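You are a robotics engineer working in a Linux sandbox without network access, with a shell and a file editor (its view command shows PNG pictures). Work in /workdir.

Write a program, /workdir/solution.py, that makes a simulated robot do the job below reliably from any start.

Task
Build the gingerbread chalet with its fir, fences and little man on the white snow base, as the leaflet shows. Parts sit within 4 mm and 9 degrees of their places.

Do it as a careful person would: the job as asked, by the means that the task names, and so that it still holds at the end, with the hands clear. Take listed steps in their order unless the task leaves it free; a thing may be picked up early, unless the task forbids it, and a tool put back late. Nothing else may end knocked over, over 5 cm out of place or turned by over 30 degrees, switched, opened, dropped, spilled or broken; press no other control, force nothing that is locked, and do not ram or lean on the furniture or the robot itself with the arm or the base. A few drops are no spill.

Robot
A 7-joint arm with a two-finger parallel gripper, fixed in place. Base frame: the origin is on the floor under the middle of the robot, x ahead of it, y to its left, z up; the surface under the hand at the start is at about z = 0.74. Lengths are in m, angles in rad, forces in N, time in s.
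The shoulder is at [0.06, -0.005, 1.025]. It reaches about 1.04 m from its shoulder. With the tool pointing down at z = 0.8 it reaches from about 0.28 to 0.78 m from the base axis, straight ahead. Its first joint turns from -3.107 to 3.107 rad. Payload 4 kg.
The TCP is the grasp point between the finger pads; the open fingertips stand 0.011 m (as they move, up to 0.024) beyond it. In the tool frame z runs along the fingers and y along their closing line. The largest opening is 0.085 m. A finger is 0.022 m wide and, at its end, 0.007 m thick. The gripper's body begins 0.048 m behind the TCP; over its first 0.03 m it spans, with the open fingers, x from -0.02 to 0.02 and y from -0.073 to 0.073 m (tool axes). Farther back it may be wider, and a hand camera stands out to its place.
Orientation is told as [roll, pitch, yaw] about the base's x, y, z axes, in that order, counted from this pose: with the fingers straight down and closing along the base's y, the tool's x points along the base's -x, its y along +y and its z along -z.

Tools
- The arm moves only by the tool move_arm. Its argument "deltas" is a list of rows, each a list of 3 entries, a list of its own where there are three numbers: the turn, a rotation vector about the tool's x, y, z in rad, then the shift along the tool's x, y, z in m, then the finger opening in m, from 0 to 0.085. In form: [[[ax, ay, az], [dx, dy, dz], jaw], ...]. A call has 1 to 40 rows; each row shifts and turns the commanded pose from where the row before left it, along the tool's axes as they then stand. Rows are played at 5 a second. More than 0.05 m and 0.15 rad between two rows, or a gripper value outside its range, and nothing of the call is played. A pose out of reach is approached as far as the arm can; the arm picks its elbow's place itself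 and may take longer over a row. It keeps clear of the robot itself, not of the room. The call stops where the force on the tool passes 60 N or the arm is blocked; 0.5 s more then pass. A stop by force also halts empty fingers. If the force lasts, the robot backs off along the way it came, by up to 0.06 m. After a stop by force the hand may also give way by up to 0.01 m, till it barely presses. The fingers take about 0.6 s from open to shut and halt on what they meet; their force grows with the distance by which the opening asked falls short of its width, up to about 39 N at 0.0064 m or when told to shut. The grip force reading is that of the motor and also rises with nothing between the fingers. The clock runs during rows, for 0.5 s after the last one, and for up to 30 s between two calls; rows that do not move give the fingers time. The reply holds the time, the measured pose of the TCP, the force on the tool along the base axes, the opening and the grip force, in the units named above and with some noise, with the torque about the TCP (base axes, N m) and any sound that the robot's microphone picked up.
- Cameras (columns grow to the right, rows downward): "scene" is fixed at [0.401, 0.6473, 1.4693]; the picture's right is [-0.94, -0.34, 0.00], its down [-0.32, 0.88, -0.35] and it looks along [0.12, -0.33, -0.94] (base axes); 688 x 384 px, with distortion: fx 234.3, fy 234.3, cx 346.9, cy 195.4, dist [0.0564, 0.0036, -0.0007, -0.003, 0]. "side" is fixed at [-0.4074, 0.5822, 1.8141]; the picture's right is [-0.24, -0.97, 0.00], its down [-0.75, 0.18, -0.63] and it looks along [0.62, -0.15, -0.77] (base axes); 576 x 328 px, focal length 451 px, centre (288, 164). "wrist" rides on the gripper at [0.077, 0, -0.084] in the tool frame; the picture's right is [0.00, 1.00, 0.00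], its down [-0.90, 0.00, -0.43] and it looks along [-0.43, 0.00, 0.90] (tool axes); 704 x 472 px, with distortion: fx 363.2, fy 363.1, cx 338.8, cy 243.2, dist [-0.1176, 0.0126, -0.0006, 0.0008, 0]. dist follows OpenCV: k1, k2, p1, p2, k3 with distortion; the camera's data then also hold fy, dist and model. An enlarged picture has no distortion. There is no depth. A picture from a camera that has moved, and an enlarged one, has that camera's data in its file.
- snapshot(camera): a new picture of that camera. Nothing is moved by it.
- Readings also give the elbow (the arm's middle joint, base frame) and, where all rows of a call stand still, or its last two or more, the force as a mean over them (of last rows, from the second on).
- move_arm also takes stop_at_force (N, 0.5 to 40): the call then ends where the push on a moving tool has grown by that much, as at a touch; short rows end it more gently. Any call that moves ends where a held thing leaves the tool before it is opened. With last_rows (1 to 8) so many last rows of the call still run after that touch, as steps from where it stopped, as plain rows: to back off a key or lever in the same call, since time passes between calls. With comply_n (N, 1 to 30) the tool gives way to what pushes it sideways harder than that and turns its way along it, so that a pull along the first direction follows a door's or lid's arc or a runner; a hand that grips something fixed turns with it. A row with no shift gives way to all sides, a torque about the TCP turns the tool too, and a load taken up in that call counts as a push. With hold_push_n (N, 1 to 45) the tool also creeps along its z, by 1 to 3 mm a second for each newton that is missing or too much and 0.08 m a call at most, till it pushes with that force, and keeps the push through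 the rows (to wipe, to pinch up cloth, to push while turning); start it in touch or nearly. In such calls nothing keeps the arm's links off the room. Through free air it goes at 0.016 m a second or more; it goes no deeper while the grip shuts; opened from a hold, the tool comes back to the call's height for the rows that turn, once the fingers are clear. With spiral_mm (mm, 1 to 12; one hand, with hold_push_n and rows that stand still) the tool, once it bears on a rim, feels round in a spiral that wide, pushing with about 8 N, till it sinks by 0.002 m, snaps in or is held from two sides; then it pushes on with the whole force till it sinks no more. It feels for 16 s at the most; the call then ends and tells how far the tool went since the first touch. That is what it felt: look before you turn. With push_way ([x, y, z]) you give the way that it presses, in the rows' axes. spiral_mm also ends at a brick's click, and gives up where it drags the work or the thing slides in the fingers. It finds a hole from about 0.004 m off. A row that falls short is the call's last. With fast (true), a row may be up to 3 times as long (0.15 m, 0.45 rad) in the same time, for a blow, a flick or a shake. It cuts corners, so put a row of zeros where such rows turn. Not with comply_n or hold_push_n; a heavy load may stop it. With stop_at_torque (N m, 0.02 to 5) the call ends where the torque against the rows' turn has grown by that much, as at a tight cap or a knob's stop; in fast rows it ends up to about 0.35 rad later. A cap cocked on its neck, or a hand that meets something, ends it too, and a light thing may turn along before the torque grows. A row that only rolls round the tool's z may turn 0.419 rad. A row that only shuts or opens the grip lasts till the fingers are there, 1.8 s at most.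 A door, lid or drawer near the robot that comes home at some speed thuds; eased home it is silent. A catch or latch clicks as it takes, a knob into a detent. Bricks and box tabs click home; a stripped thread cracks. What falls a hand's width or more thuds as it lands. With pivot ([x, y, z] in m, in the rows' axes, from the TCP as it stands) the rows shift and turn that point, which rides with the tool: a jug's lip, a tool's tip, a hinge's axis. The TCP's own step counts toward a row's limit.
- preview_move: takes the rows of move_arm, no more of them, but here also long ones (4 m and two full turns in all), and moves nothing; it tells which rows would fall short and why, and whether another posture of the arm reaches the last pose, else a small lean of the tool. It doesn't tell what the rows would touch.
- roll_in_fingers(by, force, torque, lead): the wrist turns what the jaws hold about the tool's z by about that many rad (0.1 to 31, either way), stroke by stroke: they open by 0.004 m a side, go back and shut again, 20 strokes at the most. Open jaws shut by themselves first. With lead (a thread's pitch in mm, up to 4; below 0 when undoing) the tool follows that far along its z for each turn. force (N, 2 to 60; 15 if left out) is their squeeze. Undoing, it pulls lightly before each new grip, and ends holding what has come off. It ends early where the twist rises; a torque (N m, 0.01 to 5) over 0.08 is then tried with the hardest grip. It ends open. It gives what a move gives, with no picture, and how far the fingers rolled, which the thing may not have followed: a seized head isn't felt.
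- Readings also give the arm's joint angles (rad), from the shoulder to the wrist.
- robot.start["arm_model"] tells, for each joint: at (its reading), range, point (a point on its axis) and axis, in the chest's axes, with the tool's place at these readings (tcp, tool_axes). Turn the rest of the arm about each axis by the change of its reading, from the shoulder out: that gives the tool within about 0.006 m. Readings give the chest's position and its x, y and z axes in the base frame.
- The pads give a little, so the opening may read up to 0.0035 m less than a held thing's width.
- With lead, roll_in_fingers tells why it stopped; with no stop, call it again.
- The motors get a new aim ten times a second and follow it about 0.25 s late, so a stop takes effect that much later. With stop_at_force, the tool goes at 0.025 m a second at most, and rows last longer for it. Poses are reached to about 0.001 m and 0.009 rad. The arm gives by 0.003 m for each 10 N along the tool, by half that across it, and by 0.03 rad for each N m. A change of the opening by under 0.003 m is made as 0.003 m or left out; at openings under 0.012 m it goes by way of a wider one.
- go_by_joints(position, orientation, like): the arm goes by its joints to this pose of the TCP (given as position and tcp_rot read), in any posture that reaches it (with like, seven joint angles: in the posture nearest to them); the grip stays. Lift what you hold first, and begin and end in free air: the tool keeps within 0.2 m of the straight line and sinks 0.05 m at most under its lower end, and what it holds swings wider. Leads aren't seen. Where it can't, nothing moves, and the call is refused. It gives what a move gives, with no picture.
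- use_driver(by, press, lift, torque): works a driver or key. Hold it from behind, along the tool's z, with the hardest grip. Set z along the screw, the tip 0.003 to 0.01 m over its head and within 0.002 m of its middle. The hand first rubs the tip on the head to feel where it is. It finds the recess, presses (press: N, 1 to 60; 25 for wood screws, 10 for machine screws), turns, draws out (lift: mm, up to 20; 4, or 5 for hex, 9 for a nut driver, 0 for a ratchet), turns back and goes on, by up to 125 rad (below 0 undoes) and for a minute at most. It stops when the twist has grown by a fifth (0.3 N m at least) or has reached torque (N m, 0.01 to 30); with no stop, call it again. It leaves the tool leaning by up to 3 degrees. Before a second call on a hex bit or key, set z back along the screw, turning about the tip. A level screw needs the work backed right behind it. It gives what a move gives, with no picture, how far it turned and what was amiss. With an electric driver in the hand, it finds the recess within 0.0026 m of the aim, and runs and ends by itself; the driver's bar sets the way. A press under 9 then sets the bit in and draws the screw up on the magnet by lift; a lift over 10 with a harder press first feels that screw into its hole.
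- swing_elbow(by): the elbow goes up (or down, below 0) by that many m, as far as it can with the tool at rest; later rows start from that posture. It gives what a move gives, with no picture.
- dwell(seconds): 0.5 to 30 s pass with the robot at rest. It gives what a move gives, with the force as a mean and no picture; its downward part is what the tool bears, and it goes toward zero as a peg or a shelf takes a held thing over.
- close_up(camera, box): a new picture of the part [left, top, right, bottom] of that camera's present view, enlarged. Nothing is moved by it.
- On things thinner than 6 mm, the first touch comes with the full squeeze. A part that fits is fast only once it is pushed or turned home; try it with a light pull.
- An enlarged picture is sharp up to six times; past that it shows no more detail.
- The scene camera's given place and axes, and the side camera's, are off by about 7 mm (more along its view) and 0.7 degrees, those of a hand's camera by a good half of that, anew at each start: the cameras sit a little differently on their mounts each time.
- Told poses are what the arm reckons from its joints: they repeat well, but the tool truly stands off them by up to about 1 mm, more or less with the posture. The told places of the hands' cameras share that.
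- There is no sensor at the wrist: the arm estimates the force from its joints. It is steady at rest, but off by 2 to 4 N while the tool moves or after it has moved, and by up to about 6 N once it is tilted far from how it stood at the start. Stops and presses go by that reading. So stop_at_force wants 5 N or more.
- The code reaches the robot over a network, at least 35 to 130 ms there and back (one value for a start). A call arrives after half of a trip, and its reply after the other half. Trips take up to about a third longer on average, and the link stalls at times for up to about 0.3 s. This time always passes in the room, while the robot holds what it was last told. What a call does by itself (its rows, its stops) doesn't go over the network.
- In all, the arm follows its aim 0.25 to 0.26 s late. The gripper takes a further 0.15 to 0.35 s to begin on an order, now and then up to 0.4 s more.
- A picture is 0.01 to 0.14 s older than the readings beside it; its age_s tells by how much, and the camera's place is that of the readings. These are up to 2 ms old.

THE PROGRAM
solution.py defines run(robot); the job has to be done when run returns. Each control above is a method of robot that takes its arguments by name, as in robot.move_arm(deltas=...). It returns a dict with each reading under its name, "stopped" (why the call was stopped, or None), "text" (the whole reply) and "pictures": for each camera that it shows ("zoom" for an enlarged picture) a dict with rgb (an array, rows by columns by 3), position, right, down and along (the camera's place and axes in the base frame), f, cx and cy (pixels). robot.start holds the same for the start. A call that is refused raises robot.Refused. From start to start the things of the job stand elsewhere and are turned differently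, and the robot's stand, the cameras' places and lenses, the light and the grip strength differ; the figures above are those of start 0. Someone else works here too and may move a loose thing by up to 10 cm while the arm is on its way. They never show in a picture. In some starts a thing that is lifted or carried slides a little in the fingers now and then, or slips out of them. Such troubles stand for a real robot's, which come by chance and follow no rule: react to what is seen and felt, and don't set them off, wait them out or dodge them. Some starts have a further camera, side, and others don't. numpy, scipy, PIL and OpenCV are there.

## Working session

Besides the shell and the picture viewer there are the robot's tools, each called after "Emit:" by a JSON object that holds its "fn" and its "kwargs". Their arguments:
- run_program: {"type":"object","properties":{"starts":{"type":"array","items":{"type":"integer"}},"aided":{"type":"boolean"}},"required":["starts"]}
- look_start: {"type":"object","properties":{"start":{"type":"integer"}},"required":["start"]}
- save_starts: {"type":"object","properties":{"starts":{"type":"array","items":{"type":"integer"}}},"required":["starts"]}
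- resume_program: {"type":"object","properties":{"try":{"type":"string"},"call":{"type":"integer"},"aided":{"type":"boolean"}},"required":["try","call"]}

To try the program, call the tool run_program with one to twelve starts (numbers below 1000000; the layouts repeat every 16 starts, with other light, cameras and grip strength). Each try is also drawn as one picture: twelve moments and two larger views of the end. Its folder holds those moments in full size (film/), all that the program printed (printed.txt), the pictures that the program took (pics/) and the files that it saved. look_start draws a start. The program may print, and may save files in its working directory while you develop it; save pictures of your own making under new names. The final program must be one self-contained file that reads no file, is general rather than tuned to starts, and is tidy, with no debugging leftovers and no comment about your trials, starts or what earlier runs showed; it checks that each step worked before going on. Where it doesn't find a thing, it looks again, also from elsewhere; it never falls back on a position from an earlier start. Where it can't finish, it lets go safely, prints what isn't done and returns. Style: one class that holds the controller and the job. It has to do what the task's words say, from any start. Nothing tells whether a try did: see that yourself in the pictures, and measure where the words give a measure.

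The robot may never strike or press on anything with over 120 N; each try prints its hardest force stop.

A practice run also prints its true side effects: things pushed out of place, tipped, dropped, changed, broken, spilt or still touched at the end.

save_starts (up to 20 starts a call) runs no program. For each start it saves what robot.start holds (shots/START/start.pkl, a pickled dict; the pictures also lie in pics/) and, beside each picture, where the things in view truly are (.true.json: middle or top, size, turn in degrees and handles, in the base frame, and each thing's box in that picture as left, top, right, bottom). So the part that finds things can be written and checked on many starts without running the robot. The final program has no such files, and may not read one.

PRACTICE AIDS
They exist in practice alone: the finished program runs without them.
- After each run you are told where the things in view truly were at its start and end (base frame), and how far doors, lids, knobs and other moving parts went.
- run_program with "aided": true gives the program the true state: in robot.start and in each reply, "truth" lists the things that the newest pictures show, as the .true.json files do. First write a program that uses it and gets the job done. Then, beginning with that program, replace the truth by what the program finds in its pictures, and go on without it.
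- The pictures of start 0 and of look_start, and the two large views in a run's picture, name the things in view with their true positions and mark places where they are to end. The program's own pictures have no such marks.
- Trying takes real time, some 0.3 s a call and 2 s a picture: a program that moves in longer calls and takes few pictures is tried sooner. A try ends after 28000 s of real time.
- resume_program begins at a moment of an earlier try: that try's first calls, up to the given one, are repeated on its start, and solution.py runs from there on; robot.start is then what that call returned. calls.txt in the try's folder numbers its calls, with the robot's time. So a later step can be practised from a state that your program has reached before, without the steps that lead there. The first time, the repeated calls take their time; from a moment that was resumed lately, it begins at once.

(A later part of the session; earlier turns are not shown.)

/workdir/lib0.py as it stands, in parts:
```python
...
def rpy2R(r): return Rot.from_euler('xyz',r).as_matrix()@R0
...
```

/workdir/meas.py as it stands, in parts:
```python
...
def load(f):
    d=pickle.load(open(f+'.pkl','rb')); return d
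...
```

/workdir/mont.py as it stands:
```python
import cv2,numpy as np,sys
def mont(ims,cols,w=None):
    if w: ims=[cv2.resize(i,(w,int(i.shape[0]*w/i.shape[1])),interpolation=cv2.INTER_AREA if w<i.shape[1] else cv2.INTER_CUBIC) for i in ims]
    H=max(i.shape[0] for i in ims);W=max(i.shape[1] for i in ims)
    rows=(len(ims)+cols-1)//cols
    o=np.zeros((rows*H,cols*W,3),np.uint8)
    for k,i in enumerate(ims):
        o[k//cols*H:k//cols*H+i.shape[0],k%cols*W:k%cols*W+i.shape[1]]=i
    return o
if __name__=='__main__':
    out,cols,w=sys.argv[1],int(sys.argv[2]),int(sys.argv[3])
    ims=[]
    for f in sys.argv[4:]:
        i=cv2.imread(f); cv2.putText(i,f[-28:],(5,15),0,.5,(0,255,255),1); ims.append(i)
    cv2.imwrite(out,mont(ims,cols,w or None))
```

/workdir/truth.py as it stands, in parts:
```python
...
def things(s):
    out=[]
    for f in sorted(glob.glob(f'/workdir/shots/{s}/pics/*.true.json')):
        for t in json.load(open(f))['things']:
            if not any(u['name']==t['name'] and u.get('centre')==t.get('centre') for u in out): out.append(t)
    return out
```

```bash
cd /workdir; python3 - <<'E'
from lib0 import *
L=pickle.load(open('runs/009_start0/steps.pk','rb')); p0=L[0][1];R1=L[0][2]; prev=None
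for tag,p,R,mp,mr,q in L:
    k=(tuple(mp),tuple(mr))
    if k!=prev: print(tag,np.round((p-p0)*1000,2),np.round(Rot.from_matrix(R@R1.T).as_rotvec()*1000).astype(int),'->',np.round((mp-p0)*1000,1),np.round(Rot.from_matrix(rpy2R(mr)@R1.T).as_rotvec()*1000,1),np.round(np.array(q)*1000).astype(int))
    prev=k
E
python3 mont.py v/a.png 3 0 runs/009_start0/{g0,g1,g2,h0,h1,h2}.png
```

```text
x [0. 0. 0.] [0 0 0] -> [ 0.1 -0.2 -0.3] [-4.2  1.4  1.4] [ 684  574   -2 1489    2 1080 1672]
x [0.15 0.   0.  ] [0 0 0] -> [ 0.1 -0.2 -0.2] [-4.2  1.4  1.4] [ 684  574   -2 1489    3 1080 1672]
x [0.3 0.  0. ] [0 0 0] -> [ 0.1 -0.2 -0.3] [-4.2  1.4  1.4] [ 684  574   -2 1489    2 1080 1672]
x [0.75 0.   0.  ] [0 0 0] -> [ 0.8  0.  -0.1] [-4.2  1.4  1.4] [ 684  576   -2 1487    3 1082 1672]
x [0.9 0.  0. ] [0 0 0] -> [0.6 0.1 0.2] [-4.2  1.4  1.4] [ 684  576   -2 1487    3 1082 1672]
x [1.2 0.  0. ] [0 0 0] -> [0.6 0.1 0.1] [-4.2  1.4  1.4] [ 684  576   -2 1487    3 1082 1672]
x [1.35 0.   0.  ] [0 0 0] -> [1.6 0.4 0.3] [-4.2  1.4  1.4] [ 682  578   -2 1484    3 1084 1672]
x [1.5 0.  0. ] [0 0 0] -> [1.5 0.3 0.1] [-4.2  1.4  1.4] [ 682  578   -2 1484    3 1084 1672]
x [1.65 0.   0.  ] [0 0 0] -> [1.5 0.3 0.2] [-4.2  1.4  1.4] [ 682  578   -2 1484    3 1084 1672]
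x [2.4 0.  0. ] [0 0 0] -> [ 3.  -0.2  0.1] [-4.2  1.4  1.4] [ 681  579   -2 1480    3 1086 1676]
x [2.55 0.   0.  ] [0 0 0] -> [ 3.  -0.2 -0.1] [-4.2  1.4  1.4] [ 681  579   -2 1480    3 1086 1674]
x [2.7 0.  0. ] [0 0 0] -> [ 3.  -0.2  0. ] [-4.2  1.4  1.4] [ 681  579   -2 1480    3 1086 1674]
x [2.1 0.  0. ] [0 0 0] -> [ 1.6 -0.4  0.1] [-4.2  1.4  1.4] [ 681  576   -2 1485    3 1084 1674]
x [1.95 0.   0.  ] [0 0 0] -> [ 1.9 -0.4  0.1] [-4.2  1.4  1.4] [ 681  576   -2 1484    3 1084 1674]
x [1.8 0.  0. ] [0 0 0] -> [ 1.8 -0.4  0.1] [-4.2  1.4  1.4] [ 681  576   -2 1484    3 1084 1674]
x [1.65 0.   0.  ] [0 0 0] -> [1.5 0.5 0. ] [-4.2  1.4  1.4] [ 682  578   -2 1484    3 1084 1672]
x [1.5 0.  0. ] [0 0 0] -> [ 1.5  0.3 -0.2] [-4.2  1.4  1.4] [ 682  578   -2 1484    3 1084 1672]
x [1.35 0.   0.  ] [0 0 0] -> [ 1.5  0.3 -0.1] [-4.2  1.4  1.4] [ 682  578   -2 1484    3 1084 1672]
y [1.35 1.05 0.  ] [0 0 0] -> [1.1 1.7 0. ] [-4.2  1.4  1.4] [ 684  578   -2 1482    3 1086 1670]
y [1.35 1.2  0.  ] [0 0 0] -> [ 1.3  1.5 -0.2] [-4.2  1.4  1.4] [ 684  578   -2 1482    3 1086 1670]
y [1.35 1.35 0.  ] [0 0 0] -> [ 1.3  1.5 -0.1] [-4.2  1.4  1.4] [ 684  578   -2 1482    3 1086 1670]
y [1.35 1.5  0.  ] [0 0 0] -> [ 1.3  1.6 -0.1] [-4.2  1.4  1.4] [ 684  578   -2 1482    3 1086 1670]
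y [1.35 1.65 0.  ] [0 0 0] -> [ 1.3  1.5 -0.1] [-4.2  1.4  1.4] [ 684  578   -2 1482    3 1086 1670]
y [1.35 1.8  0.  ] [0 0 0] -> [ 1.3  1.6 -0.1] [-4.2  1.4  1.4] [ 684  578   -2 1482    3 1086 1670]
y [1.35 2.1  0.  ] [0 0 0] -> [1.  2.  0.2] [-4.2  1.4  1.4] [ 686  578   -2 1480    3 1086 1669]
y [1.35 2.25 0.  ] [0 0 0] -> [ 0.9  2.  -0.1] [-4.2  1.4  1.4] [ 686  579   -2 1480    3 1086 1669]
y [1.35 2.4  0.  ] [0 0 0] -> [ 1.   2.  -0.1] [-4.2  1.4  1.4] [ 686  579   -2 1480    3 1086 1669]
y [1.35 2.55 0.  ] [0 0 0] -> [1. 2. 0.] [-4.2  1.4  1.4] [ 686  579   -2 1480    3 1086 1669]
y [1.35 2.7  0.  ] [0 0 0] -> [ 1.   2.  -0.1] [-4.2  1.4  1.4] [ 686  579   -2 1480    3 1086 1669]
z [ 1.35  3.   -0.2 ] [0 0 0] -> [1. 2. 0.] [-4.2  1.4  1.4] [ 686  579   -2 1480    3 1086 1669]
z [ 1.35  3.   -0.4 ] [0 0 0] -> [ 1.   2.  -0.1] [-4.2  1.4  1.4] [ 686  579   -2 1480    3 1086 1669]
z [ 1.35  3.   -0.6 ] [0 0 0] -> [ 1.6  2.3 -0.9] [-4.2  1.4  1.4] [ 686  581   -3 1478    3 1086 1669]
z [ 1.35  3.   -0.8 ] [0 0 0] -> [ 1.5  2.4 -0.1] [-4.2  1.4  1.4] [ 686  579   -3 1478    3 1086 1669]
z [ 1.35  3.   -1.  ] [0 0 0] -> [ 1.3  2.7 -1.3] [-4.2  1.4  1.4] [ 686  581   -3 1480    3 1084 1669]
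z [ 1.35  3.   -1.2 ] [0 0 0] -> [ 1.3  2.8 -1.2] [-4.2  1.4  1.4] [ 686  581   -3 1480    3 1084 1669]
z [ 1.35  3.   -1.4 ] [0 0 0] -> [ 1.3  2.8 -1.1] [-4.2  1.4  1.4] [ 686  581   -3 1480    3 1084 1669]
z [ 1.35  3.   -1.6 ] [0 0 0] -> [ 1.3  2.8 -1.2] [-4.2  1.4  1.4] [ 686  581   -3 1480    3 1084 1669]
z [ 1.35  3.   -1.8 ] [0 0 0] -> [ 1.5  2.6 -2.1] [-4.2  1.4  1.4] [ 686  583   -3 1482    3 1080 1669]
z [ 1.35  3.   -2.  ] [0 0 0] -> [ 1.5  2.6 -2.2] [-4.2  1.4  1.4] [ 686  583   -3 1482    3 1080 1669]
z [ 1.35  3.   -2.2 ] [0 0 0] -> [ 1.5  2.6 -2.1] [-4.2  1.4  1.4] [ 686  583   -3 1482    3 1080 1669]
z [ 1.35  3.   -2.6 ] [0 0 0] -> [ 1.5  2.7 -2.1] [-4.2  1.4  1.4] [ 686  583   -3 1482    3 1080 1669]
z [ 1.35  3.   -2.8 ] [0 0 0] -> [ 1.5  2.5 -3.2] [-4.2  1.4  1.4] [ 686  583   -3 1484    3 1079 1669]
z [ 1.35  3.   -3.  ] [0 0 0] -> [ 1.5  2.5 -3.3] [-4.2  1.4  1.4] [ 686  583   -3 1484    3 1079 1669]
rz [ 1.35  3.   -3.  ] [0 0 1] -> [ 1.5  2.5 -3.2] [-4.2  1.4  1.4] [ 686  583   -3 1484    3 1079 1669]
rz [ 1.35  3.   -3.  ] [0 0 2] -> [ 1.5  2.6 -3.2] [-4.2  1.4  1.4] [ 686  583   -3 1484    3 1079 1669]
rz [ 1.35  3.   -3.  ] [0 0 3] -> [ 1.5  2.5 -3.2] [-4.2  1.4  1.4] [ 686  583   -3 1484    3 1079 1669]
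rz [ 1.35  3.   -3.  ] [0 0 4] -> [ 1.5  2.5 -3.2] [-4.2  1.4  1.4] [ 686  583   -3 1484    3 1079 1669]
rz [ 1.35  3.   -3.  ] [0 0 6] -> [ 1.5  2.5 -3.2] [-4.2  1.4  1.4] [ 686  583   -3 1484    3 1079 1669]
rz [ 1.35  3.   -3.  ] [0 0 7] -> [ 1.4  2.7 -3.2] [-4.2  1.4 10.4] [ 684  583   -5 1484    5 1079 1676]
rz [ 1.35  3.   -3.  ] [0 0 8] -> [ 1.5  2.5 -3.2] [-4.2  1.4 10.4] [ 684  583   -5 1484    5 1079 1676]
rz [ 1.35  3.   -3.  ] [0 0 9] -> [ 1.5  2.5 -3.2] [-4.2  1.4 10.4] [ 684  583   -5 1484    5 1079 1676]
rz [ 1.35  3.   -3.  ] [ 0  0 12] -> [ 1.5  2.5 -3.2] [-4.2  1.4 10.4] [ 684  583   -5 1484    5 1079 1676]
rz [ 1.35  3.   -3.  ] [ 0  0 13] -> [ 1.5  2.5 -3.2] [-4.2  1.4 10.4] [ 684  583   -5 1484    5 1079 1676]
rz [ 1.35  3.   -3.  ] [ 0  0 16] -> [ 1.5  2.5 -3.2] [-3.5  0.7 19.4] [ 682  583   -9 1484    7 1079 1682]
rx [ 1.35  3.   -3.  ] [ 4  0 20] -> [ 1.5  2.5 -3.2] [ 4.9  5.  19.4] [ 674  581  -12 1487    0 1073 1689]
rx [ 1.35  3.   -3.  ] [ 5  0 20] -> [ 1.5  2.6 -3.2] [ 4.9  5.  19.4] [ 675  581  -12 1487    0 1073 1689]
rx [ 1.35  3.   -3.  ] [12  0 20] -> [ 1.   3.1 -2.2] [12.   0.8 19.4] [ 672  576  -16 1494   -2 1065 1693]
rx [ 1.35  3.   -3.  ] [13  0 20] -> [ 1.   3.  -2.4] [11.3  1.5 19.4] [ 672  578  -14 1494   -2 1065 1693]
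rx [ 1.35  3.   -3.  ] [14  0 20] -> [ 1.   3.  -2.4] [12.   0.8 19.4] [ 672  578  -14 1494   -2 1065 1693]
rx [ 1.35  3.   -3.  ] [15  0 20] -> [ 1.   3.  -2.3] [12.   0.8 19.4] [ 672  578  -14 1494   -2 1065 1693]
rx [ 1.35  3.   -3.  ] [16  0 20] -> [ 1.   3.  -2.4] [12.   0.8 19.4] [ 672  578  -14 1494   -2 1065 1693]
rx [ 1.35  3.   -3.  ] [19  0 20] -> [ 1.   3.  -2.4] [21.2  4.5 20.3] [ 665  576  -19 1497   -9 1059 1700]
rx [ 1.35  3.   -3.  ] [20  0 20] -> [ 1.1  3.  -2.3] [20.5  3.7 19.3] [ 665  574  -19 1497   -9 1059 1700]
up [1.35 3.   2.  ] [20  0 20] -> [1.1 2.7 2. ] [20.5  3.7 19.3] [ 663  569  -19 1491   -9 1072 1700]
dn [ 1.35  3.   -3.  ] [20  0 20] -> [ 1.4  2.8 -2.7] [20.5  3.7 19.3] [ 663  576  -21 1497   -9 1059 1700]
up [1.35 3.   2.  ] [20  0 20] -> [1.  2.8 2.1] [20.5  3.7 19.3] [ 663  571  -21 1491   -7 1072 1698]
dn [ 1.35  3.   -3.  ] [20  0 20] -> [ 1.4  3.3 -3. ] [20.5  3.7 19.3] [ 661  576  -23 1497   -7 1059 1698]
up [1.35 3.   2.  ] [20  0 20] -> [1.3 3.  2.1] [20.5  3.7 19.3] [ 661  571  -24 1491   -7 1072 1698]
dn [ 1.35  3.   -3.  ] [20  0 20] -> [ 1.1  3.2 -3.2] [20.5  3.7 19.3] [ 661  578  -24 1496   -5 1059 1696]
up [1.35 3.   2.  ] [20  0 20] -> [1.1 3.2 2. ] [20.5  3.7 19.3] [ 661  571  -26 1491   -5 1072 1696]
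dn [ 1.35  3.   -3.  ] [20  0 20] -> [ 1.3  3.2 -2.7] [20.5  3.7 19.3] [ 660  576  -26 1496   -5 1059 1696]
up [1.35 3.   2.  ] [20  0 20] -> [1.  3.  2.1] [20.5  3.7 19.3] [ 660  571  -26 1491   -3 1072 1695]
dn [ 1.35  3.   -3.  ] [20  0 20] -> [ 1.1  3.1 -3.3] [19.   5.1 19.3] [ 660  578  -28 1497   -3 1058 1695]
up [1.35 3.   2.  ] [20  0 20] -> [1.  3.  1.6] [20.5  3.7 19.3] [ 658  571  -30 1491   -3 1072 1695]
dn [ 1.35  3.   -3.  ] [20  0 20] -> [ 1.1  3.3 -2.9] [20.5  3.7 19.3] [ 658  576  -30 1496   -2 1059 1695]
up [1.35 3.   2.  ] [20  0 20] -> [1.  3.2 2.6] [20.5  3.7 19.3] [ 658  571  -31 1489   -2 1073 1693]
dn [ 1.35  3.   -3.  ] [20  0 20] -> [ 1.9  2.3 -2.5] [20.5  3.7 19.3] [ 654  576  -31 1496   -2 1059 1695]
up [1.35 3.   2.  ] [20  0 20] -> [1.5 2.7 2.1] [20.5  3.7 19.3] [ 654  571  -31 1489   -2 1072 1695]
dn [ 1.35  3.   -3.  ] [20  0 20] -> [ 1.8  2.7 -3.3] [19.   5.1 19.3] [ 654  578  -33 1497    0 1059 1693]
dd [ 1.35  3.   -5.3 ] [20  0 20] -> [ 1.5  2.5 -5.3] [20.5  3.7 19.3] [ 654  579  -33 1501    0 1052 1693]
dd [ 1.35  3.   -7.6 ] [20  0 20] -> [ 1.4  2.7 -7.2] [20.5  3.7 19.3] [ 654  581  -33 1503    0 1047 1693]
dd [ 1.35  3.   -9.9 ] [20  0 20] -> [ 1.6  2.9 -9.8] [20.5  3.7 19.3] [ 654  585  -33 1506    0 1042 1693]
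dd [  1.35   3.   -12.2 ] [20  0 20] -> [  1.1   2.8 -12.4] [20.5  3.7 19.3] [ 654  586  -35 1511    2 1033 1691]
dd [  1.35   3.   -14.5 ] [20  0 20] -> [  1.1   2.9 -14.4] [20.5  3.7 19.3] [ 654  590  -35 1513    2 1028 1691]
dd [  1.35   3.   -16.8 ] [20  0 20] -> [  1.4   3.  -16.9] [19.   5.1 19.3] [ 654  593  -35 1517    2 1023 1691]
dd [  1.35   3.   -19.1 ] [20  0 20] -> [  1.1   2.9 -18.9] [19.   5.1 19.3] [ 654  595  -35 1520    2 1018 1691]
dd [  1.35   3.   -21.4 ] [20  0 20] -> [  1.5   3.  -21. ] [20.5  3.7 19.3] [ 653  599  -37 1522    2 1011 1691]
dd [  1.35   3.   -23.7 ] [20  0 20] -> [  1.3   3.2 -23.6] [20.5  3.7 19.3] [ 653  602  -37 1525    3 1004 1691]
dd [  1.35   3.   -26.  ] [20  0 20] -> [  1.5   3.2 -26.2] [20.5  3.7 19.3] [ 653  606  -37 1529    3  998 1691]
```

View /workdir/v/a.png

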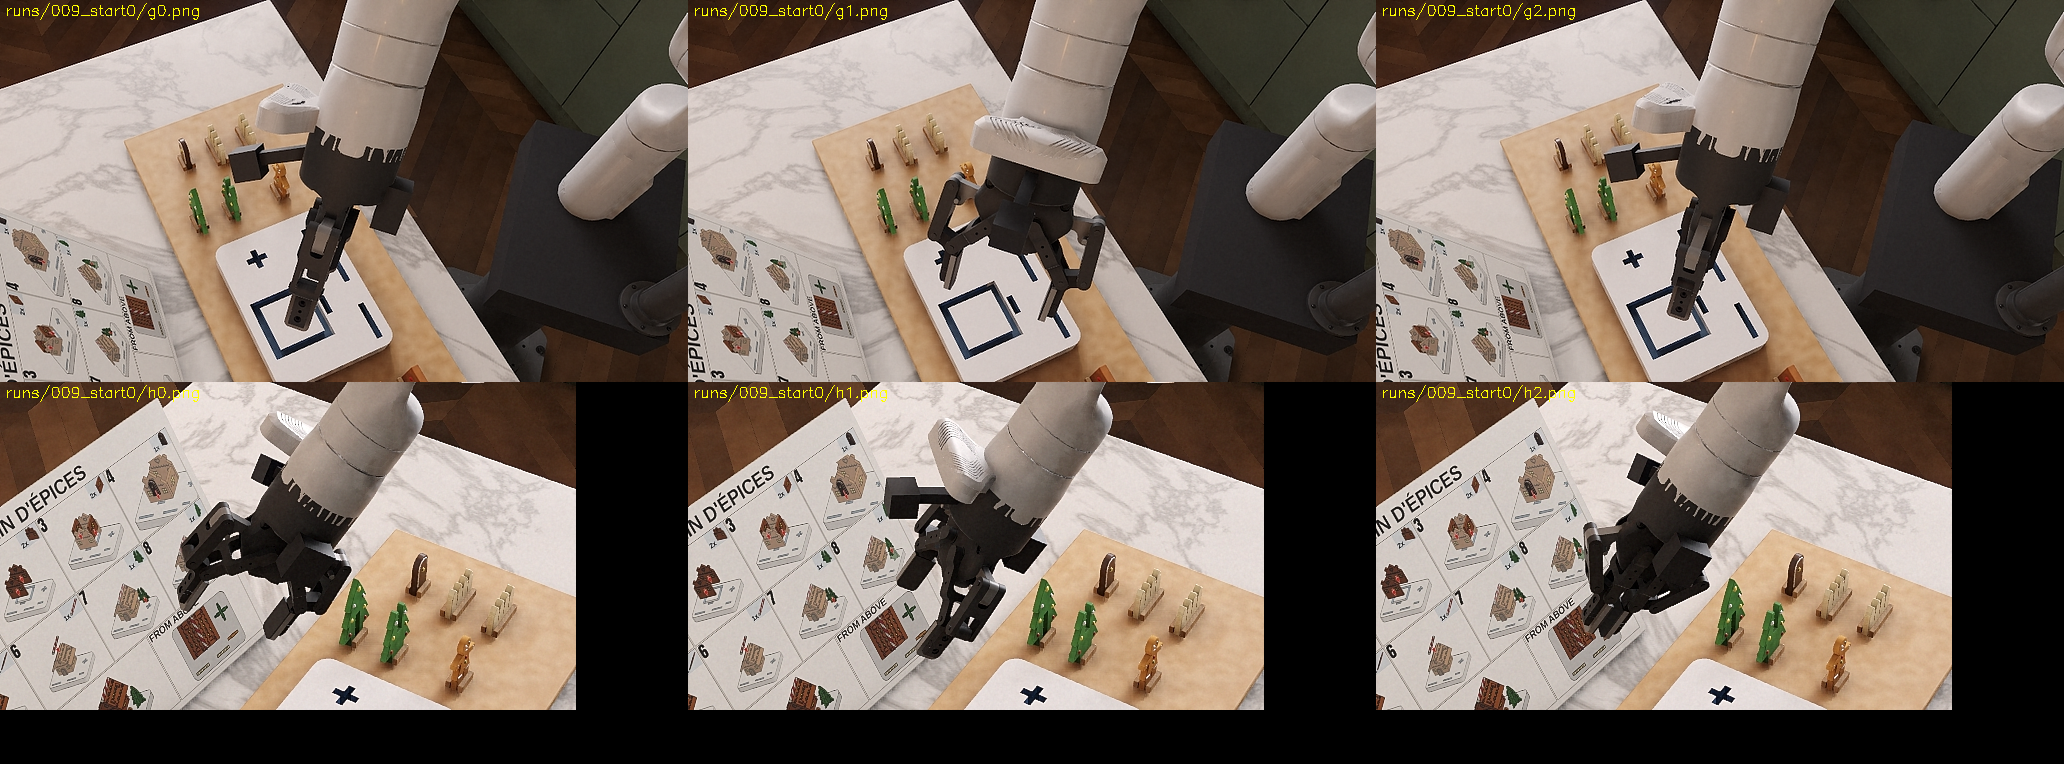

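```bash
cd /workdir; ls; cat lib0.py; cat solution.py | head -80
```

```text
cal14.npy
cal14b.npy
cal_multi.pk
calib0.py
calib1.py
calib2.py
calib3.py
fing1.py
lib0.py
meas.py
mont.py
pics
rect1.py
runs
shots
solution.py
start0
truth.py
v
import numpy as np, cv2, pickle
from scipy.spatial.transform import Rotation as Rot
R0=np.diag([-1.,1,-1])
def rpy2R(r): return Rot.from_euler('xyz',r).as_matrix()@R0
def R2rpy(R): return Rot.from_matrix(R@R0).as_euler('xyz')
def Rz(a): return Rot.from_euler('z',a).as_matrix()
def Ry(a): return Rot.from_euler('y',a).as_matrix()
def Rx(a): return Rot.from_euler('x',a).as_matrix()
class Arm:
    def __init__(s,robot):
        s.r=robot; s.last=robot.start; s.p=np.array(s.last['position']); s.R=rpy2R(s.last['tcp_rot']); s.jaw=min(.085,s.last['finger_gap']); s.n=0
    def rows(s,p,R,step=.04,turn=.12,jaw=None):
        if jaw is not None: s.jaw=jaw
        w=Rot.from_matrix(s.R.T@R).as_rotvec(); d=np.array(p)-s.p
        n=int(max(1,np.ceil(np.linalg.norm(d)/step),np.ceil(np.linalg.norm(w)/turn)))
        out=[]
        for i in range(n):
            out.append([list(map(float,w/n)),list(map(float,s.R.T@d/n)),float(s.jaw)])
            s.R=s.R@Rot.from_rotvec(w/n).as_matrix()
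        s.p=np.array(p,float)
        return out
    def go(s,p,R=None,step=.04,turn=.12,jaw=None,still=1,**kw):
        rows=s.rows(p,s.R if R is None else R,step,turn,jaw)
        rows+=[[[0,0,0],[0,0,0],float(s.jaw)]]*still
        for i in range(0,len(rows),40):
            s.last=s.r.move_arm(deltas=rows[i:i+40],**kw)
            if s.last['stopped']: break
        e=np.array(s.last['position'])-s.p
        print('go',np.round(s.p,4),'err',np.round(e*1000,1),np.round(Rot.from_matrix(rpy2R(s.last['tcp_rot'])@s.R.T).as_rotvec()*1000,1),'F',s.last['ft_force'],s.last['finger_gap'],s.last['stopped'],s.last['clock'],list(s.last.get('pictures',{})))
        return s.last
    def save(s,name,pic):
        cv2.imwrite(name+'.png',pic['rgb'][:,:,::-1])
        pickle.dump(dict(pic=pic,position=s.last['position'],tcp_rot=s.last['tcp_rot']),open(name+'.pkl','wb'))
CAMP=np.array([0.077,0,-0.084]); CA=np.radians(25.46)
CAMR=np.array([[0,-np.cos(CA),-np.sin(CA)],[1,0,0],[0,-np.sin(CA),np.cos(CA)]])
def lookpose(target,yaw,tilt,dist):
    "camera looks at target; tilt = angle of the view from straight down, toward heading yaw"
    R=Rz(yaw)@Ry(-(tilt-CA))@R0
    along=R@CAMR[:,2]
    return np.array(target)-along*dist-R@CAMP,R
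def proj(P,X):
    d=np.array(X)-P['position']; z=d@P['along']; x,y=d@P['right']/z,d@P['down']/z
    if 'dist' in P:
        k1,k2,p1,p2,k3=P['dist']; r=x*x+y*y; k=1+k1*r+k2*r*r+k3*r**3
        x,y=x*k+2*p1*x*y+p2*(r+2*x*x),y*k+p1*(r+2*y*y)+2*p2*x*y
    return np.stack([P['cx']+P['f']*x,P['cy']+P.get('fy',P['f'])*y],-1)
def nominal(a):
    P=dict(a.r.start['pictures']['wrist']); R=rpy2R(a.last['tcp_rot']); C=R@CAMR
    P.update(position=np.array(a.last['position'])+R@CAMP,right=C[:,0],down=C[:,1],along=C[:,2]); return P
def zoom(a,name,pts,m=8):
    uv=proj(nominal(a),pts); lo=np.maximum(uv.min(0)-m,0); hi=np.minimum(uv.max(0)+m,[703,471])
    r=a.r.close_up(camera='wrist',box=[int(lo[0]),int(lo[1]),int(hi[0]),int(hi[1])]); a.save(name,r['pictures']['zoom'])
def box(c,s,yaw):
    return np.array([np.array(c)+Rz(yaw)@(np.array(s)*[i,j,k]/2) for i in(-1,1) for j in(-1,1) for k in(-1,1)])
class Kin:
    def __init__(s,st):
        m=st['arm_model']; s.q0=np.array(m['at']); c=np.array(st['chest position'])
        s.pt=np.array(m['point'])+c; s.ax=np.array(m['axis']); s.ax/=np.linalg.norm(s.ax,axis=1)[:,None]
        s.tcp=np.array(m['tcp'])+c; s.R=np.array(m['tool_axes']).T; s.lim=np.array(m['range'])
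    def fk(s,q):
        R=np.eye(3); t=np.zeros(3); P=[];A=[]
        for i in range(7):
            p=R@s.pt[i]+t; a=R@s.ax[i]; P.append(p);A.append(a)
            Q=cv2.Rodrigues(a*(q[i]-s.q0[i]))[0]; R=Q@R; t=Q@(t-p)+p
        return R@s.tcp+t,R@s.R,np.array(P),np.array(A)
    def ik(s,p,R):
        w=p-R[:,2]*.31; az=np.arctan2(w[1],w[0]-.06); yaw=np.arctan2(-R[0,1],R[1,1])
        q=np.array([az,.5,0,1.4,0,1.2,(yaw-az)%(2*np.pi)-np.pi]); f=[0,1,3,4,5,6]
        for _ in range(60):
            c,Rc,P,A=s.fk(q); e=np.r_[p-c,.3*cv2.Rodrigues(R@Rc.T)[0].ravel()]
            if np.linalg.norm(e)<1e-5: 
                q[6]=(q[6]+np.pi)%(2*np.pi)-np.pi
                return q if (q>s.lim[:,0]).all() and (q<s.lim[:,1]).all() else None
            J=np.r_[np.cross(A,c-P).T,.3*A.T][:,f]; d=J.T@np.linalg.solve(J@J.T+1e-5*np.eye(6),e); q[f]+=d*min(1,.4/abs(d).max())
        return None
def gj(a,p,R):
    if not hasattr(a,'k'): a.k=Kin(a.r.start)
    q=a.k.ik(np.array(p),R)
    if q is None: print('no ik',p); return None
    a.last=a.r.go_by_joints(position=[float(v) for v in p],orientation=[float(v) for v in R2rpy(R)],like=[float(v) for v in q]); a.p=np.array(p,float); a.R=R
    print('gj',np.round(q,2),np.round(np.array(a.last['joint angles'])-q,3),np.round((a.last['position']-a.p)*1000,1),a.last['clock'],a.last['stopped'])
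    return a.last
import numpy as np, cv2, pickle
from scipy.spatial.transform import Rotation as Rot
R0=np.diag([-1.,1,-1])
def rpy2R(r): return Rot.from_euler('xyz',r).as_matrix()@R0
def R2rpy(R): return Rot.from_matrix(R@R0).as_euler('xyz')
def Rz(a): return Rot.from_euler('z',a).as_matrix()
def Ry(a): return Rot.from_euler('y',a).as_matrix()
def Rx(a): return Rot.from_euler('x',a).as_matrix()
class Arm:
    def __init__(s,robot):
        s.r=robot; s.last=robot.start; s.p=np.array(s.last['position']); s.R=rpy2R(s.last['tcp_rot']); s.jaw=min(.085,s.last['finger_gap']); s.n=0
    def rows(s,p,R,step=.04,turn=.12,jaw=None):
        if jaw is not None: s.jaw=jaw
        w=Rot.from_matrix(s.R.T@R).as_rotvec(); d=np.array(p)-s.p
        n=int(max(1,np.ceil(np.linalg.norm(d)/step),np.ceil(np.linalg.norm(w)/turn)))
        out=[]
        for i in range(n):
            out.append([list(map(float,w/n)),list(map(float,s.R.T@d/n)),float(s.jaw)])
            s.R=s.R@Rot.from_rotvec(w/n).as_matrix()
        s.p=np.array(p,float)
        return out
    def go(s,p,R=None,step=.04,turn=.12,jaw=None,still=1,**kw):
        rows=s.rows(p,s.R if R is None else R,step,turn,jaw)
        rows+=[[[0,0,0],[0,0,0],float(s.jaw)]]*still
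        for i in range(0,len(rows),40):
            s.last=s.r.move_arm(deltas=rows[i:i+40],**kw)
            if s.last['stopped']: break
        e=np.array(s.last['position'])-s.p
        print('go',np.round(s.p,4),'err',np.round(e*1000,1),np.round(Rot.from_matrix(rpy2R(s.last['tcp_rot'])@s.R.T).as_rotvec()*1000,1),'F',s.last['ft_force'],s.last['finger_gap'],s.last['stopped'],s.last['clock'],list(s.last.get('pictures',{})))
        return s.last
    def save(s,name,pic):
        cv2.imwrite(name+'.png',pic['rgb'][:,:,::-1])
        pickle.dump(dict(pic=pic,position=s.last['position'],tcp_rot=s.last['tcp_rot']),open(name+'.pkl','wb'))
CAMP=np.array([0.077,0,-0.084]); CA=np.radians(25.46)
CAMR=np.array([[0,-np.cos(CA),-np.sin(CA)],[1,0,0],[0,-np.sin(CA),np.cos(CA)]])
def lookpose(target,yaw,tilt,dist):
    "camera looks at target; tilt = angle of the view from straight down, toward heading yaw"
    R=Rz(yaw)@Ry(-(tilt-CA))@R0
    along=R@CAMR[:,2]
    return np.array(target)-along*dist-R@CAMP,R
def proj(P,X):
    d=np.array(X)-P['position']; z=d@P['along']; x,y=d@P['right']/z,d@P['down']/z
    if 'dist' in P:
        k1,k2,p1,p2,k3=P['dist']; r=x*x+y*y; k=1+k1*r+k2*r*r+k3*r**3
        x,y=x*k+2*p1*x*y+p2*(r+2*x*x),y*k+p1*(r+2*y*y)+2*p2*x*y
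    return np.stack([P['cx']+P['f']*x,P['cy']+P.get('fy',P['f'])*y],-1)
def nominal(a):
    P=dict(a.r.start['pictures']['wrist']); R=rpy2R(a.last['tcp_rot']); C=R@CAMR
    P.update(position=np.array(a.last['position'])+R@CAMP,right=C[:,0],down=C[:,1],along=C[:,2]); return P
def zoom(a,name,pts,m=8):
    uv=proj(nominal(a),pts); lo=np.maximum(uv.min(0)-m,0); hi=np.minimum(uv.max(0)+m,[703,471])
    r=a.r.close_up(camera='wrist',box=[int(lo[0]),int(lo[1]),int(hi[0]),int(hi[1])]); a.save(name,r['pictures']['zoom'])
def box(c,s,yaw):
    return np.array([np.array(c)+Rz(yaw)@(np.array(s)*[i,j,k]/2) for i in(-1,1) for j in(-1,1) for k in(-1,1)])
class Kin:
    def __init__(s,st):
        m=st['arm_model']; s.q0=np.array(m['at']); c=np.array(st['chest position'])
        s.pt=np.array(m['point'])+c; s.ax=np.array(m['axis']); s.ax/=np.linalg.norm(s.ax,axis=1)[:,None]
        s.tcp=np.array(m['tcp'])+c; s.R=np.array(m['tool_axes']).T; s.lim=np.array(m['range'])
    def fk(s,q):
        R=np.eye(3); t=np.zeros(3); P=[];A=[]
        for i in range(7):
            p=R@s.pt[i]+t; a=R@s.ax[i]; P.append(p);A.append(a)
            Q=cv2.Rodrigues(a*(q[i]-s.q0[i]))[0]; R=Q@R; t=Q@(t-p)+p
        return R@s.tcp+t,R@s.R,np.array(P),np.array(A)
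    def ik(s,p,R):
        w=p-R[:,2]*.31; az=np.arctan2(w[1],w[0]-.06); yaw=np.arctan2(-R[0,1],R[1,1])
        q=np.array([az,.5,0,1.4,0,1.2,(yaw-az)%(2*np.pi)-np.pi]); f=[0,1,3,4,5,6]
        for _ in range(60):
            c,Rc,P,A=s.fk(q); e=np.r_[p-c,.3*cv2.Rodrigues(R@Rc.T)[0].ravel()]
            if np.linalg.norm(e)<1e-5: 
                q[6]=(q[6]+np.pi)%(2*np.pi)-np.pi
                return q if (q>s.lim[:,0]).all() and (q<s.lim[:,1]).all() else None
            J=np.r_[np.cross(A,c-P).T,.3*A.T][:,f]; d=J.T@np.linalg.solve(J@J.T+1e-5*np.eye(6),e); q[f]+=d*min(1,.4/abs(d).max())
        return None
def gj(a,p,R):
    if not hasattr(a,'k'): a.k=Kin(a.r.start)
    q=a.k.ik(np.array(p),R)
    if q is None: print('no ik',p); return None
    a.last=a.r.go_by_joints(position=[float(v) for v in p],orientation=[float(v) for v in R2rpy(R)],like=[float(v) for v in q]); a.p=np.array(p,float); a.R=R
```

```bash
cd /workdir; cat meas.py truth.py mont.py; cat calib3.py; ls start0/pics shots/0/pics
```

```text
from lib0 import *
from mont import mont
def load(f):
    d=pickle.load(open(f+'.pkl','rb')); return d
def corrected(P,cal):
    C=np.stack([P['right'],P['down'],P['along']],1); u,_,v=np.linalg.svd(C); C=u@v
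    Q=dict(P); Q['position']=P['position']+C@cal[:3]; C=C@Rot.from_rotvec(cal[3:6]).as_matrix()
    Q['right'],Q['down'],Q['along']=C.T; return Q
def rectify(P,o,u,v,ur,vr,res):
    "image of plane o+u*a+v*b; ranges in mm"
    a=np.arange(ur[0],ur[1],res); b=np.arange(vr[1],vr[0],-res)
    A,B=np.meshgrid(a,b); X=o+A[...,None]*u/1000+B[...,None]*v/1000
    uv=proj(P,X).astype(np.float32)
    return cv2.remap(P['rgb'][:,:,::-1],uv[...,0],uv[...,1],cv2.INTER_CUBIC)
def grid(im,ur,vr,res,step=10):
    im=im.copy(); o=im.copy()
    for x in range(int(np.ceil(ur[0]/step))*step,int(ur[1])+1,step):
        c=int(round((x-ur[0])/res)); cv2.line(o,(c,0),(c,im.shape[0]),(255,255,0),1); cv2.putText(im,str(x),(c+2,12),0,.4,(255,0,0),1);cv2.putText(o,str(x),(c+2,12),0,.4,(255,0,0),1)
    for y in range(int(np.ceil(vr[0]/step))*step,int(vr[1])+1,step):
        c=int(round((vr[1]-y)/res)); cv2.line(o,(0,c),(im.shape[1],c),(255,255,0),1); cv2.putText(im,str(y),(2,c-2),0,.4,(255,0,0),1);cv2.putText(o,str(y),(2,c-2),0,.4,(255,0,0),1)
    return cv2.addWeighted(im,.6,o,.4,0)
import json,pickle,numpy as np,glob
def things(s):
    out=[]
    for f in sorted(glob.glob(f'/workdir/shots/{s}/pics/*.true.json')):
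        for t in json.load(open(f))['things']:
            if not any(u['name']==t['name'] and u.get('centre')==t.get('centre') for u in out): out.append(t)
    return out
import cv2,numpy as np,sys
def mont(ims,cols,w=None):
    if w: ims=[cv2.resize(i,(w,int(i.shape[0]*w/i.shape[1])),interpolation=cv2.INTER_AREA if w<i.shape[1] else cv2.INTER_CUBIC) for i in ims]
    H=max(i.shape[0] for i in ims);W=max(i.shape[1] for i in ims)
    rows=(len(ims)+cols-1)//cols
    o=np.zeros((rows*H,cols*W,3),np.uint8)
    for k,i in enumerate(ims):
        o[k//cols*H:k//cols*H+i.shape[0],k%cols*W:k%cols*W+i.shape[1]]=i
    return o
if __name__=='__main__':
    out,cols,w=sys.argv[1],int(sys.argv[2]),int(sys.argv[3])
    ims=[]
    for f in sys.argv[4:]:
        i=cv2.imread(f); cv2.putText(i,f[-28:],(5,15),0,.5,(0,255,255),1); ims.append(i)
    cv2.imwrite(out,mont(ims,cols,w or None))
from meas import *
import sys,glob,json
from scipy.optimize import least_squares
from scipy.ndimage import map_coordinates
from truth import things
def rect(x0,x1,y0,y1,s=1): return [[0,x0,y0,y1,-s],[0,x1,y0,y1,s],[1,y0,x0,x1,-s],[1,y1,x0,x1,s]]
def cr(cx,cy,w,h,s=1): return rect(cx-w/2,cx+w/2,cy-h/2,cy+h/2,s)
E=np.array(cr(-30,30,90.8,90.8)+cr(-30,30,69.2,69.2,-1)+cr(-30,-23.5,28.8,8.8)+cr(-78,-70,56.8,8.8)+cr(18,-70,56.8,8.8)+cr(78,-50,30.8,8.8))
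idx=np.concatenate([[i]*len(np.arange(e[2]+2,e[3]-1.9,3)) for i,e in enumerate(E)]); t=np.concatenate([np.arange(e[2]+2,e[3]-1.9,3) for e in E])
e=E[idx]; L=np.where(e[:,0:1]==0,np.c_[e[:,1],t,0*t],np.c_[t,e[:,1],0*t])/1000; N0=np.where(e[:,0:1]==0,[[1,0,0]],[[0,1,0]])*e[:,4:5]
def toolcam(d,m,k=np.zeros(6)):
    R=rpy2R(d['tcp_rot']); p=d['position']+R@k[:3]; R=R@Rot.from_rotvec(k[3:]).as_matrix()
    P=dict(d['pic']); C=R@Rot.from_rotvec(m[3:6]).as_matrix()@CAMR; P.update(position=p+R@(CAMP+m[:3]),right=C[:,0],down=C[:,1],along=C[:,2],cx=P['cx']-.5,cy=P['cy']-.5); return P
def calibrate(s):
    D=[load(f[:-4]) for f in sorted(glob.glob(f'runs/008_start{s}/b*.pkl'))]; n=len(D)
    b=[t for t in things(s) if t['name']=='snow base'][0]
    x=np.r_[np.zeros(6),b['centre'][:2],.778,np.radians(b['yaw']),np.zeros(6*n)]
    G=[cv2.GaussianBlur(d['pic']['rgb'][:,:,0].astype(np.float32),(0,0),.8) for d in D]
    for it,rng in enumerate([35,25,12,6,3,3]):
        obs=[]; X=L@Rz(x[9]).T+x[6:9]; N=N0@Rz(x[9]).T
        for k,d in enumerate(D):
            Q=toolcam(d,x,x[10+6*k:][:6]); u=proj(Q,X); tang=proj(Q,X+np.cross(N,[0,0,1])*.001)-u; nn=np.c_[tang[:,1],-tang[:,0]]; nn/=np.linalg.norm(nn,axis=1)[:,None]; nn*=np.sign(((proj(Q,X+N*.001)-u)*nn).sum(1))[:,None]
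            sr=np.arange(-rng,rng+.01,.5); S=u[:,None]+sr[None,:,None]*nn[:,None]; pr=map_coordinates(G[k],[S[...,1],S[...,0]],order=1,mode='nearest'); gr=np.gradient(pr,axis=1)*2; j=gr.argmax(1)
            ok=(gr.max(1)>10)&(j>0)&(j<len(sr)-1); w=np.maximum(gr-gr.max(1)[:,None]*.6,0)*(abs(np.arange(len(sr))-j[:,None])<5); off=(w*sr).sum(1)/(w.sum(1)+1e-9)
            obs.append((ok,(u+off[:,None]*nn)[ok],nn[ok]))
        def res(x):
            X=L@Rz(x[9]).T+x[6:9]
            return np.concatenate([((proj(toolcam(D[k],x,x[10+6*k:][:6]),X[ok])-u)*nn).sum(1) for k,(ok,u,nn) in enumerate(obs)]+[(x[10:].reshape(-1,6)/np.array([3e-4]*3+[1.2e-3]*3)).ravel()*(.3 if it>2 else 30),x[:6]/np.array([.004]*3+[.007]*3)*.3])
        x=least_squares(res,x,loss='soft_l1',f_scale=.5,x_scale=1e-3,max_nfev=12).x
    print(s,np.median(abs(res(x))).round(3),(x[:3]*1000).round(2),(x[3:6]*1000).round(1),x[6:9].round(4),np.degrees(x[9]).round(2),'kin rms',(x[10:].reshape(-1,6).std(0)*1000).round(2))
    return x
if __name__=='__main__':
    pickle.dump({s:calibrate(s) for s in (0,2,7,8)},open('cal_multi.pk','wb'))
shots/0/pics:
000_scene.json
000_scene.png
000_scene.true.json
000_side.json
000_side.png
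000_side.true.json
000_wrist.json
000_wrist.png
000_wrist.true.json

start0/pics:
000_scene.json
000_scene.png
000_side.json
000_side.png
000_wrist.json
000_wrist.png
```

```bash
cd /workdir; python3 mont.py v/a.png 2 700 shots/0/pics/000_scene.png shots/0/pics/000_wrist.png runs/007_start14/door.png runs/007_start14/firtop.png runs/007_start14/gable.png runs/007_start14/roof.png; python3 -c "
from truth import *
for t in things(0): print(t)
"
```

```text
{'name': 'snow base', 'centre': [0.442, 0.343, 0.765], 'size': [0.24, 0.18, 0.026], 'yaw': -45.0, 'tilt': 0, 'foot_top_z': [0.752, 0.778], 'box': [329, 145, 408, 227]}
{'name': 'gingerbread gable', 'centre': [0.322, 0.506, 0.805], 'size': [0.09, 0.01, 0.107], 'yaw': -45.0, 'tilt': 0, 'foot_top_z': [0.752, 0.859], 'box': [379, 226, 400, 259]}
{'name': 'gingerbread wall', 'centre': [0.244, 0.428, 0.781], 'size': [0.068, 0.01, 0.058], 'yaw': -45.0, 'tilt': 0, 'foot_top_z': [0.752, 0.81], 'box': [412, 214, 431, 239]}
{'name': 'gingerbread roof', 'centre': [0.223, 0.576, 0.791], 'size': [0.116, 0.078, 0.008], 'yaw': -45.0, 'tilt': 90, 'foot_top_z': [0.752, 0.83], 'box': [402, 257, 435, 303]}
{'name': 'white chocolate fence', 'centre': [0.619, 0.095, 0.772], 'size': [0.056, 0.008, 0.04], 'yaw': -45.0, 'tilt': 0, 'foot_top_z': [0.752, 0.792], 'box': [338, 101, 347, 119]}
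{'name': 'gingerbread gable', 'centre': [0.361, 0.544, 0.805], 'size': [0.09, 0.01, 0.107], 'yaw': -45.0, 'tilt': 0, 'foot_top_z': [0.752, 0.859], 'box': [363, 234, 382, 267]}
{'name': 'gingerbread wall', 'centre': [0.283, 0.467, 0.781], 'size': [0.068, 0.01, 0.058], 'yaw': -45.0, 'tilt': 0, 'foot_top_z': [0.752, 0.81], 'box': [396, 222, 414, 247]}
{'name': 'gingerbread roof', 'centre': [0.265, 0.619, 0.791], 'size': [0.116, 0.078, 0.008], 'yaw': -45.0, 'tilt': 90, 'foot_top_z': [0.752, 0.83], 'box': [384, 267, 413, 314]}
{'name': 'white chocolate fence', 'centre': [0.658, 0.134, 0.772], 'size': [0.056, 0.008, 0.04], 'yaw': -45.0, 'tilt': 0, 'foot_top_z': [0.752, 0.792], 'box': [325, 106, 333, 125]}
{'name': 'candy stick', 'centre': [0.173, 0.527, 0.766], 'size': [0.013, 0.013, 0.11], 'yaw': -116.0, 'tilt': 90, 'foot_top_z': [0.76, 0.773], 'box': [423, 250, 448, 289]}
{'name': 'chocolate door', 'centre': [0.697, 0.173, 0.779], 'size': [0.028, 0.008, 0.054], 'yaw': -45.0, 'tilt': 0, 'foot_top_z': [0.752, 0.806], 'box': [311, 112, 318, 127]}
{'name': 'fir half with a split top', 'centre': [0.594, 0.233, 0.79], 'size': [0.062, 0.008, 0.076], 'yaw': -45.0, 'tilt': 0, 'foot_top_z': [0.752, 0.828], 'box': [331, 130, 340, 150]}
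{'name': 'fir half with a split foot', 'centre': [0.633, 0.272, 0.799], 'size': [0.062, 0.008, 0.094], 'yaw': -45.0, 'tilt': 0, 'foot_top_z': [0.752, 0.846], 'box': [316, 135, 325, 156]}
{'name': 'gingerbread man', 'centre': [0.534, 0.173, 0.787], 'size': [0.048, 0.008, 0.07], 'yaw': -45.0, 'tilt': 0, 'foot_top_z': [0.752, 0.822], 'box': [354, 123, 362, 140]}
{'name': 'chalet board', 'centre': [0.435, 0.336, 0.752], 'size': [0.78, 0.3, 0.025], 'yaw': -45.0, 'tilt': 0, 'foot_top_z': [0.74, 0.765], 'box': [286, 85, 478, 328]}
```

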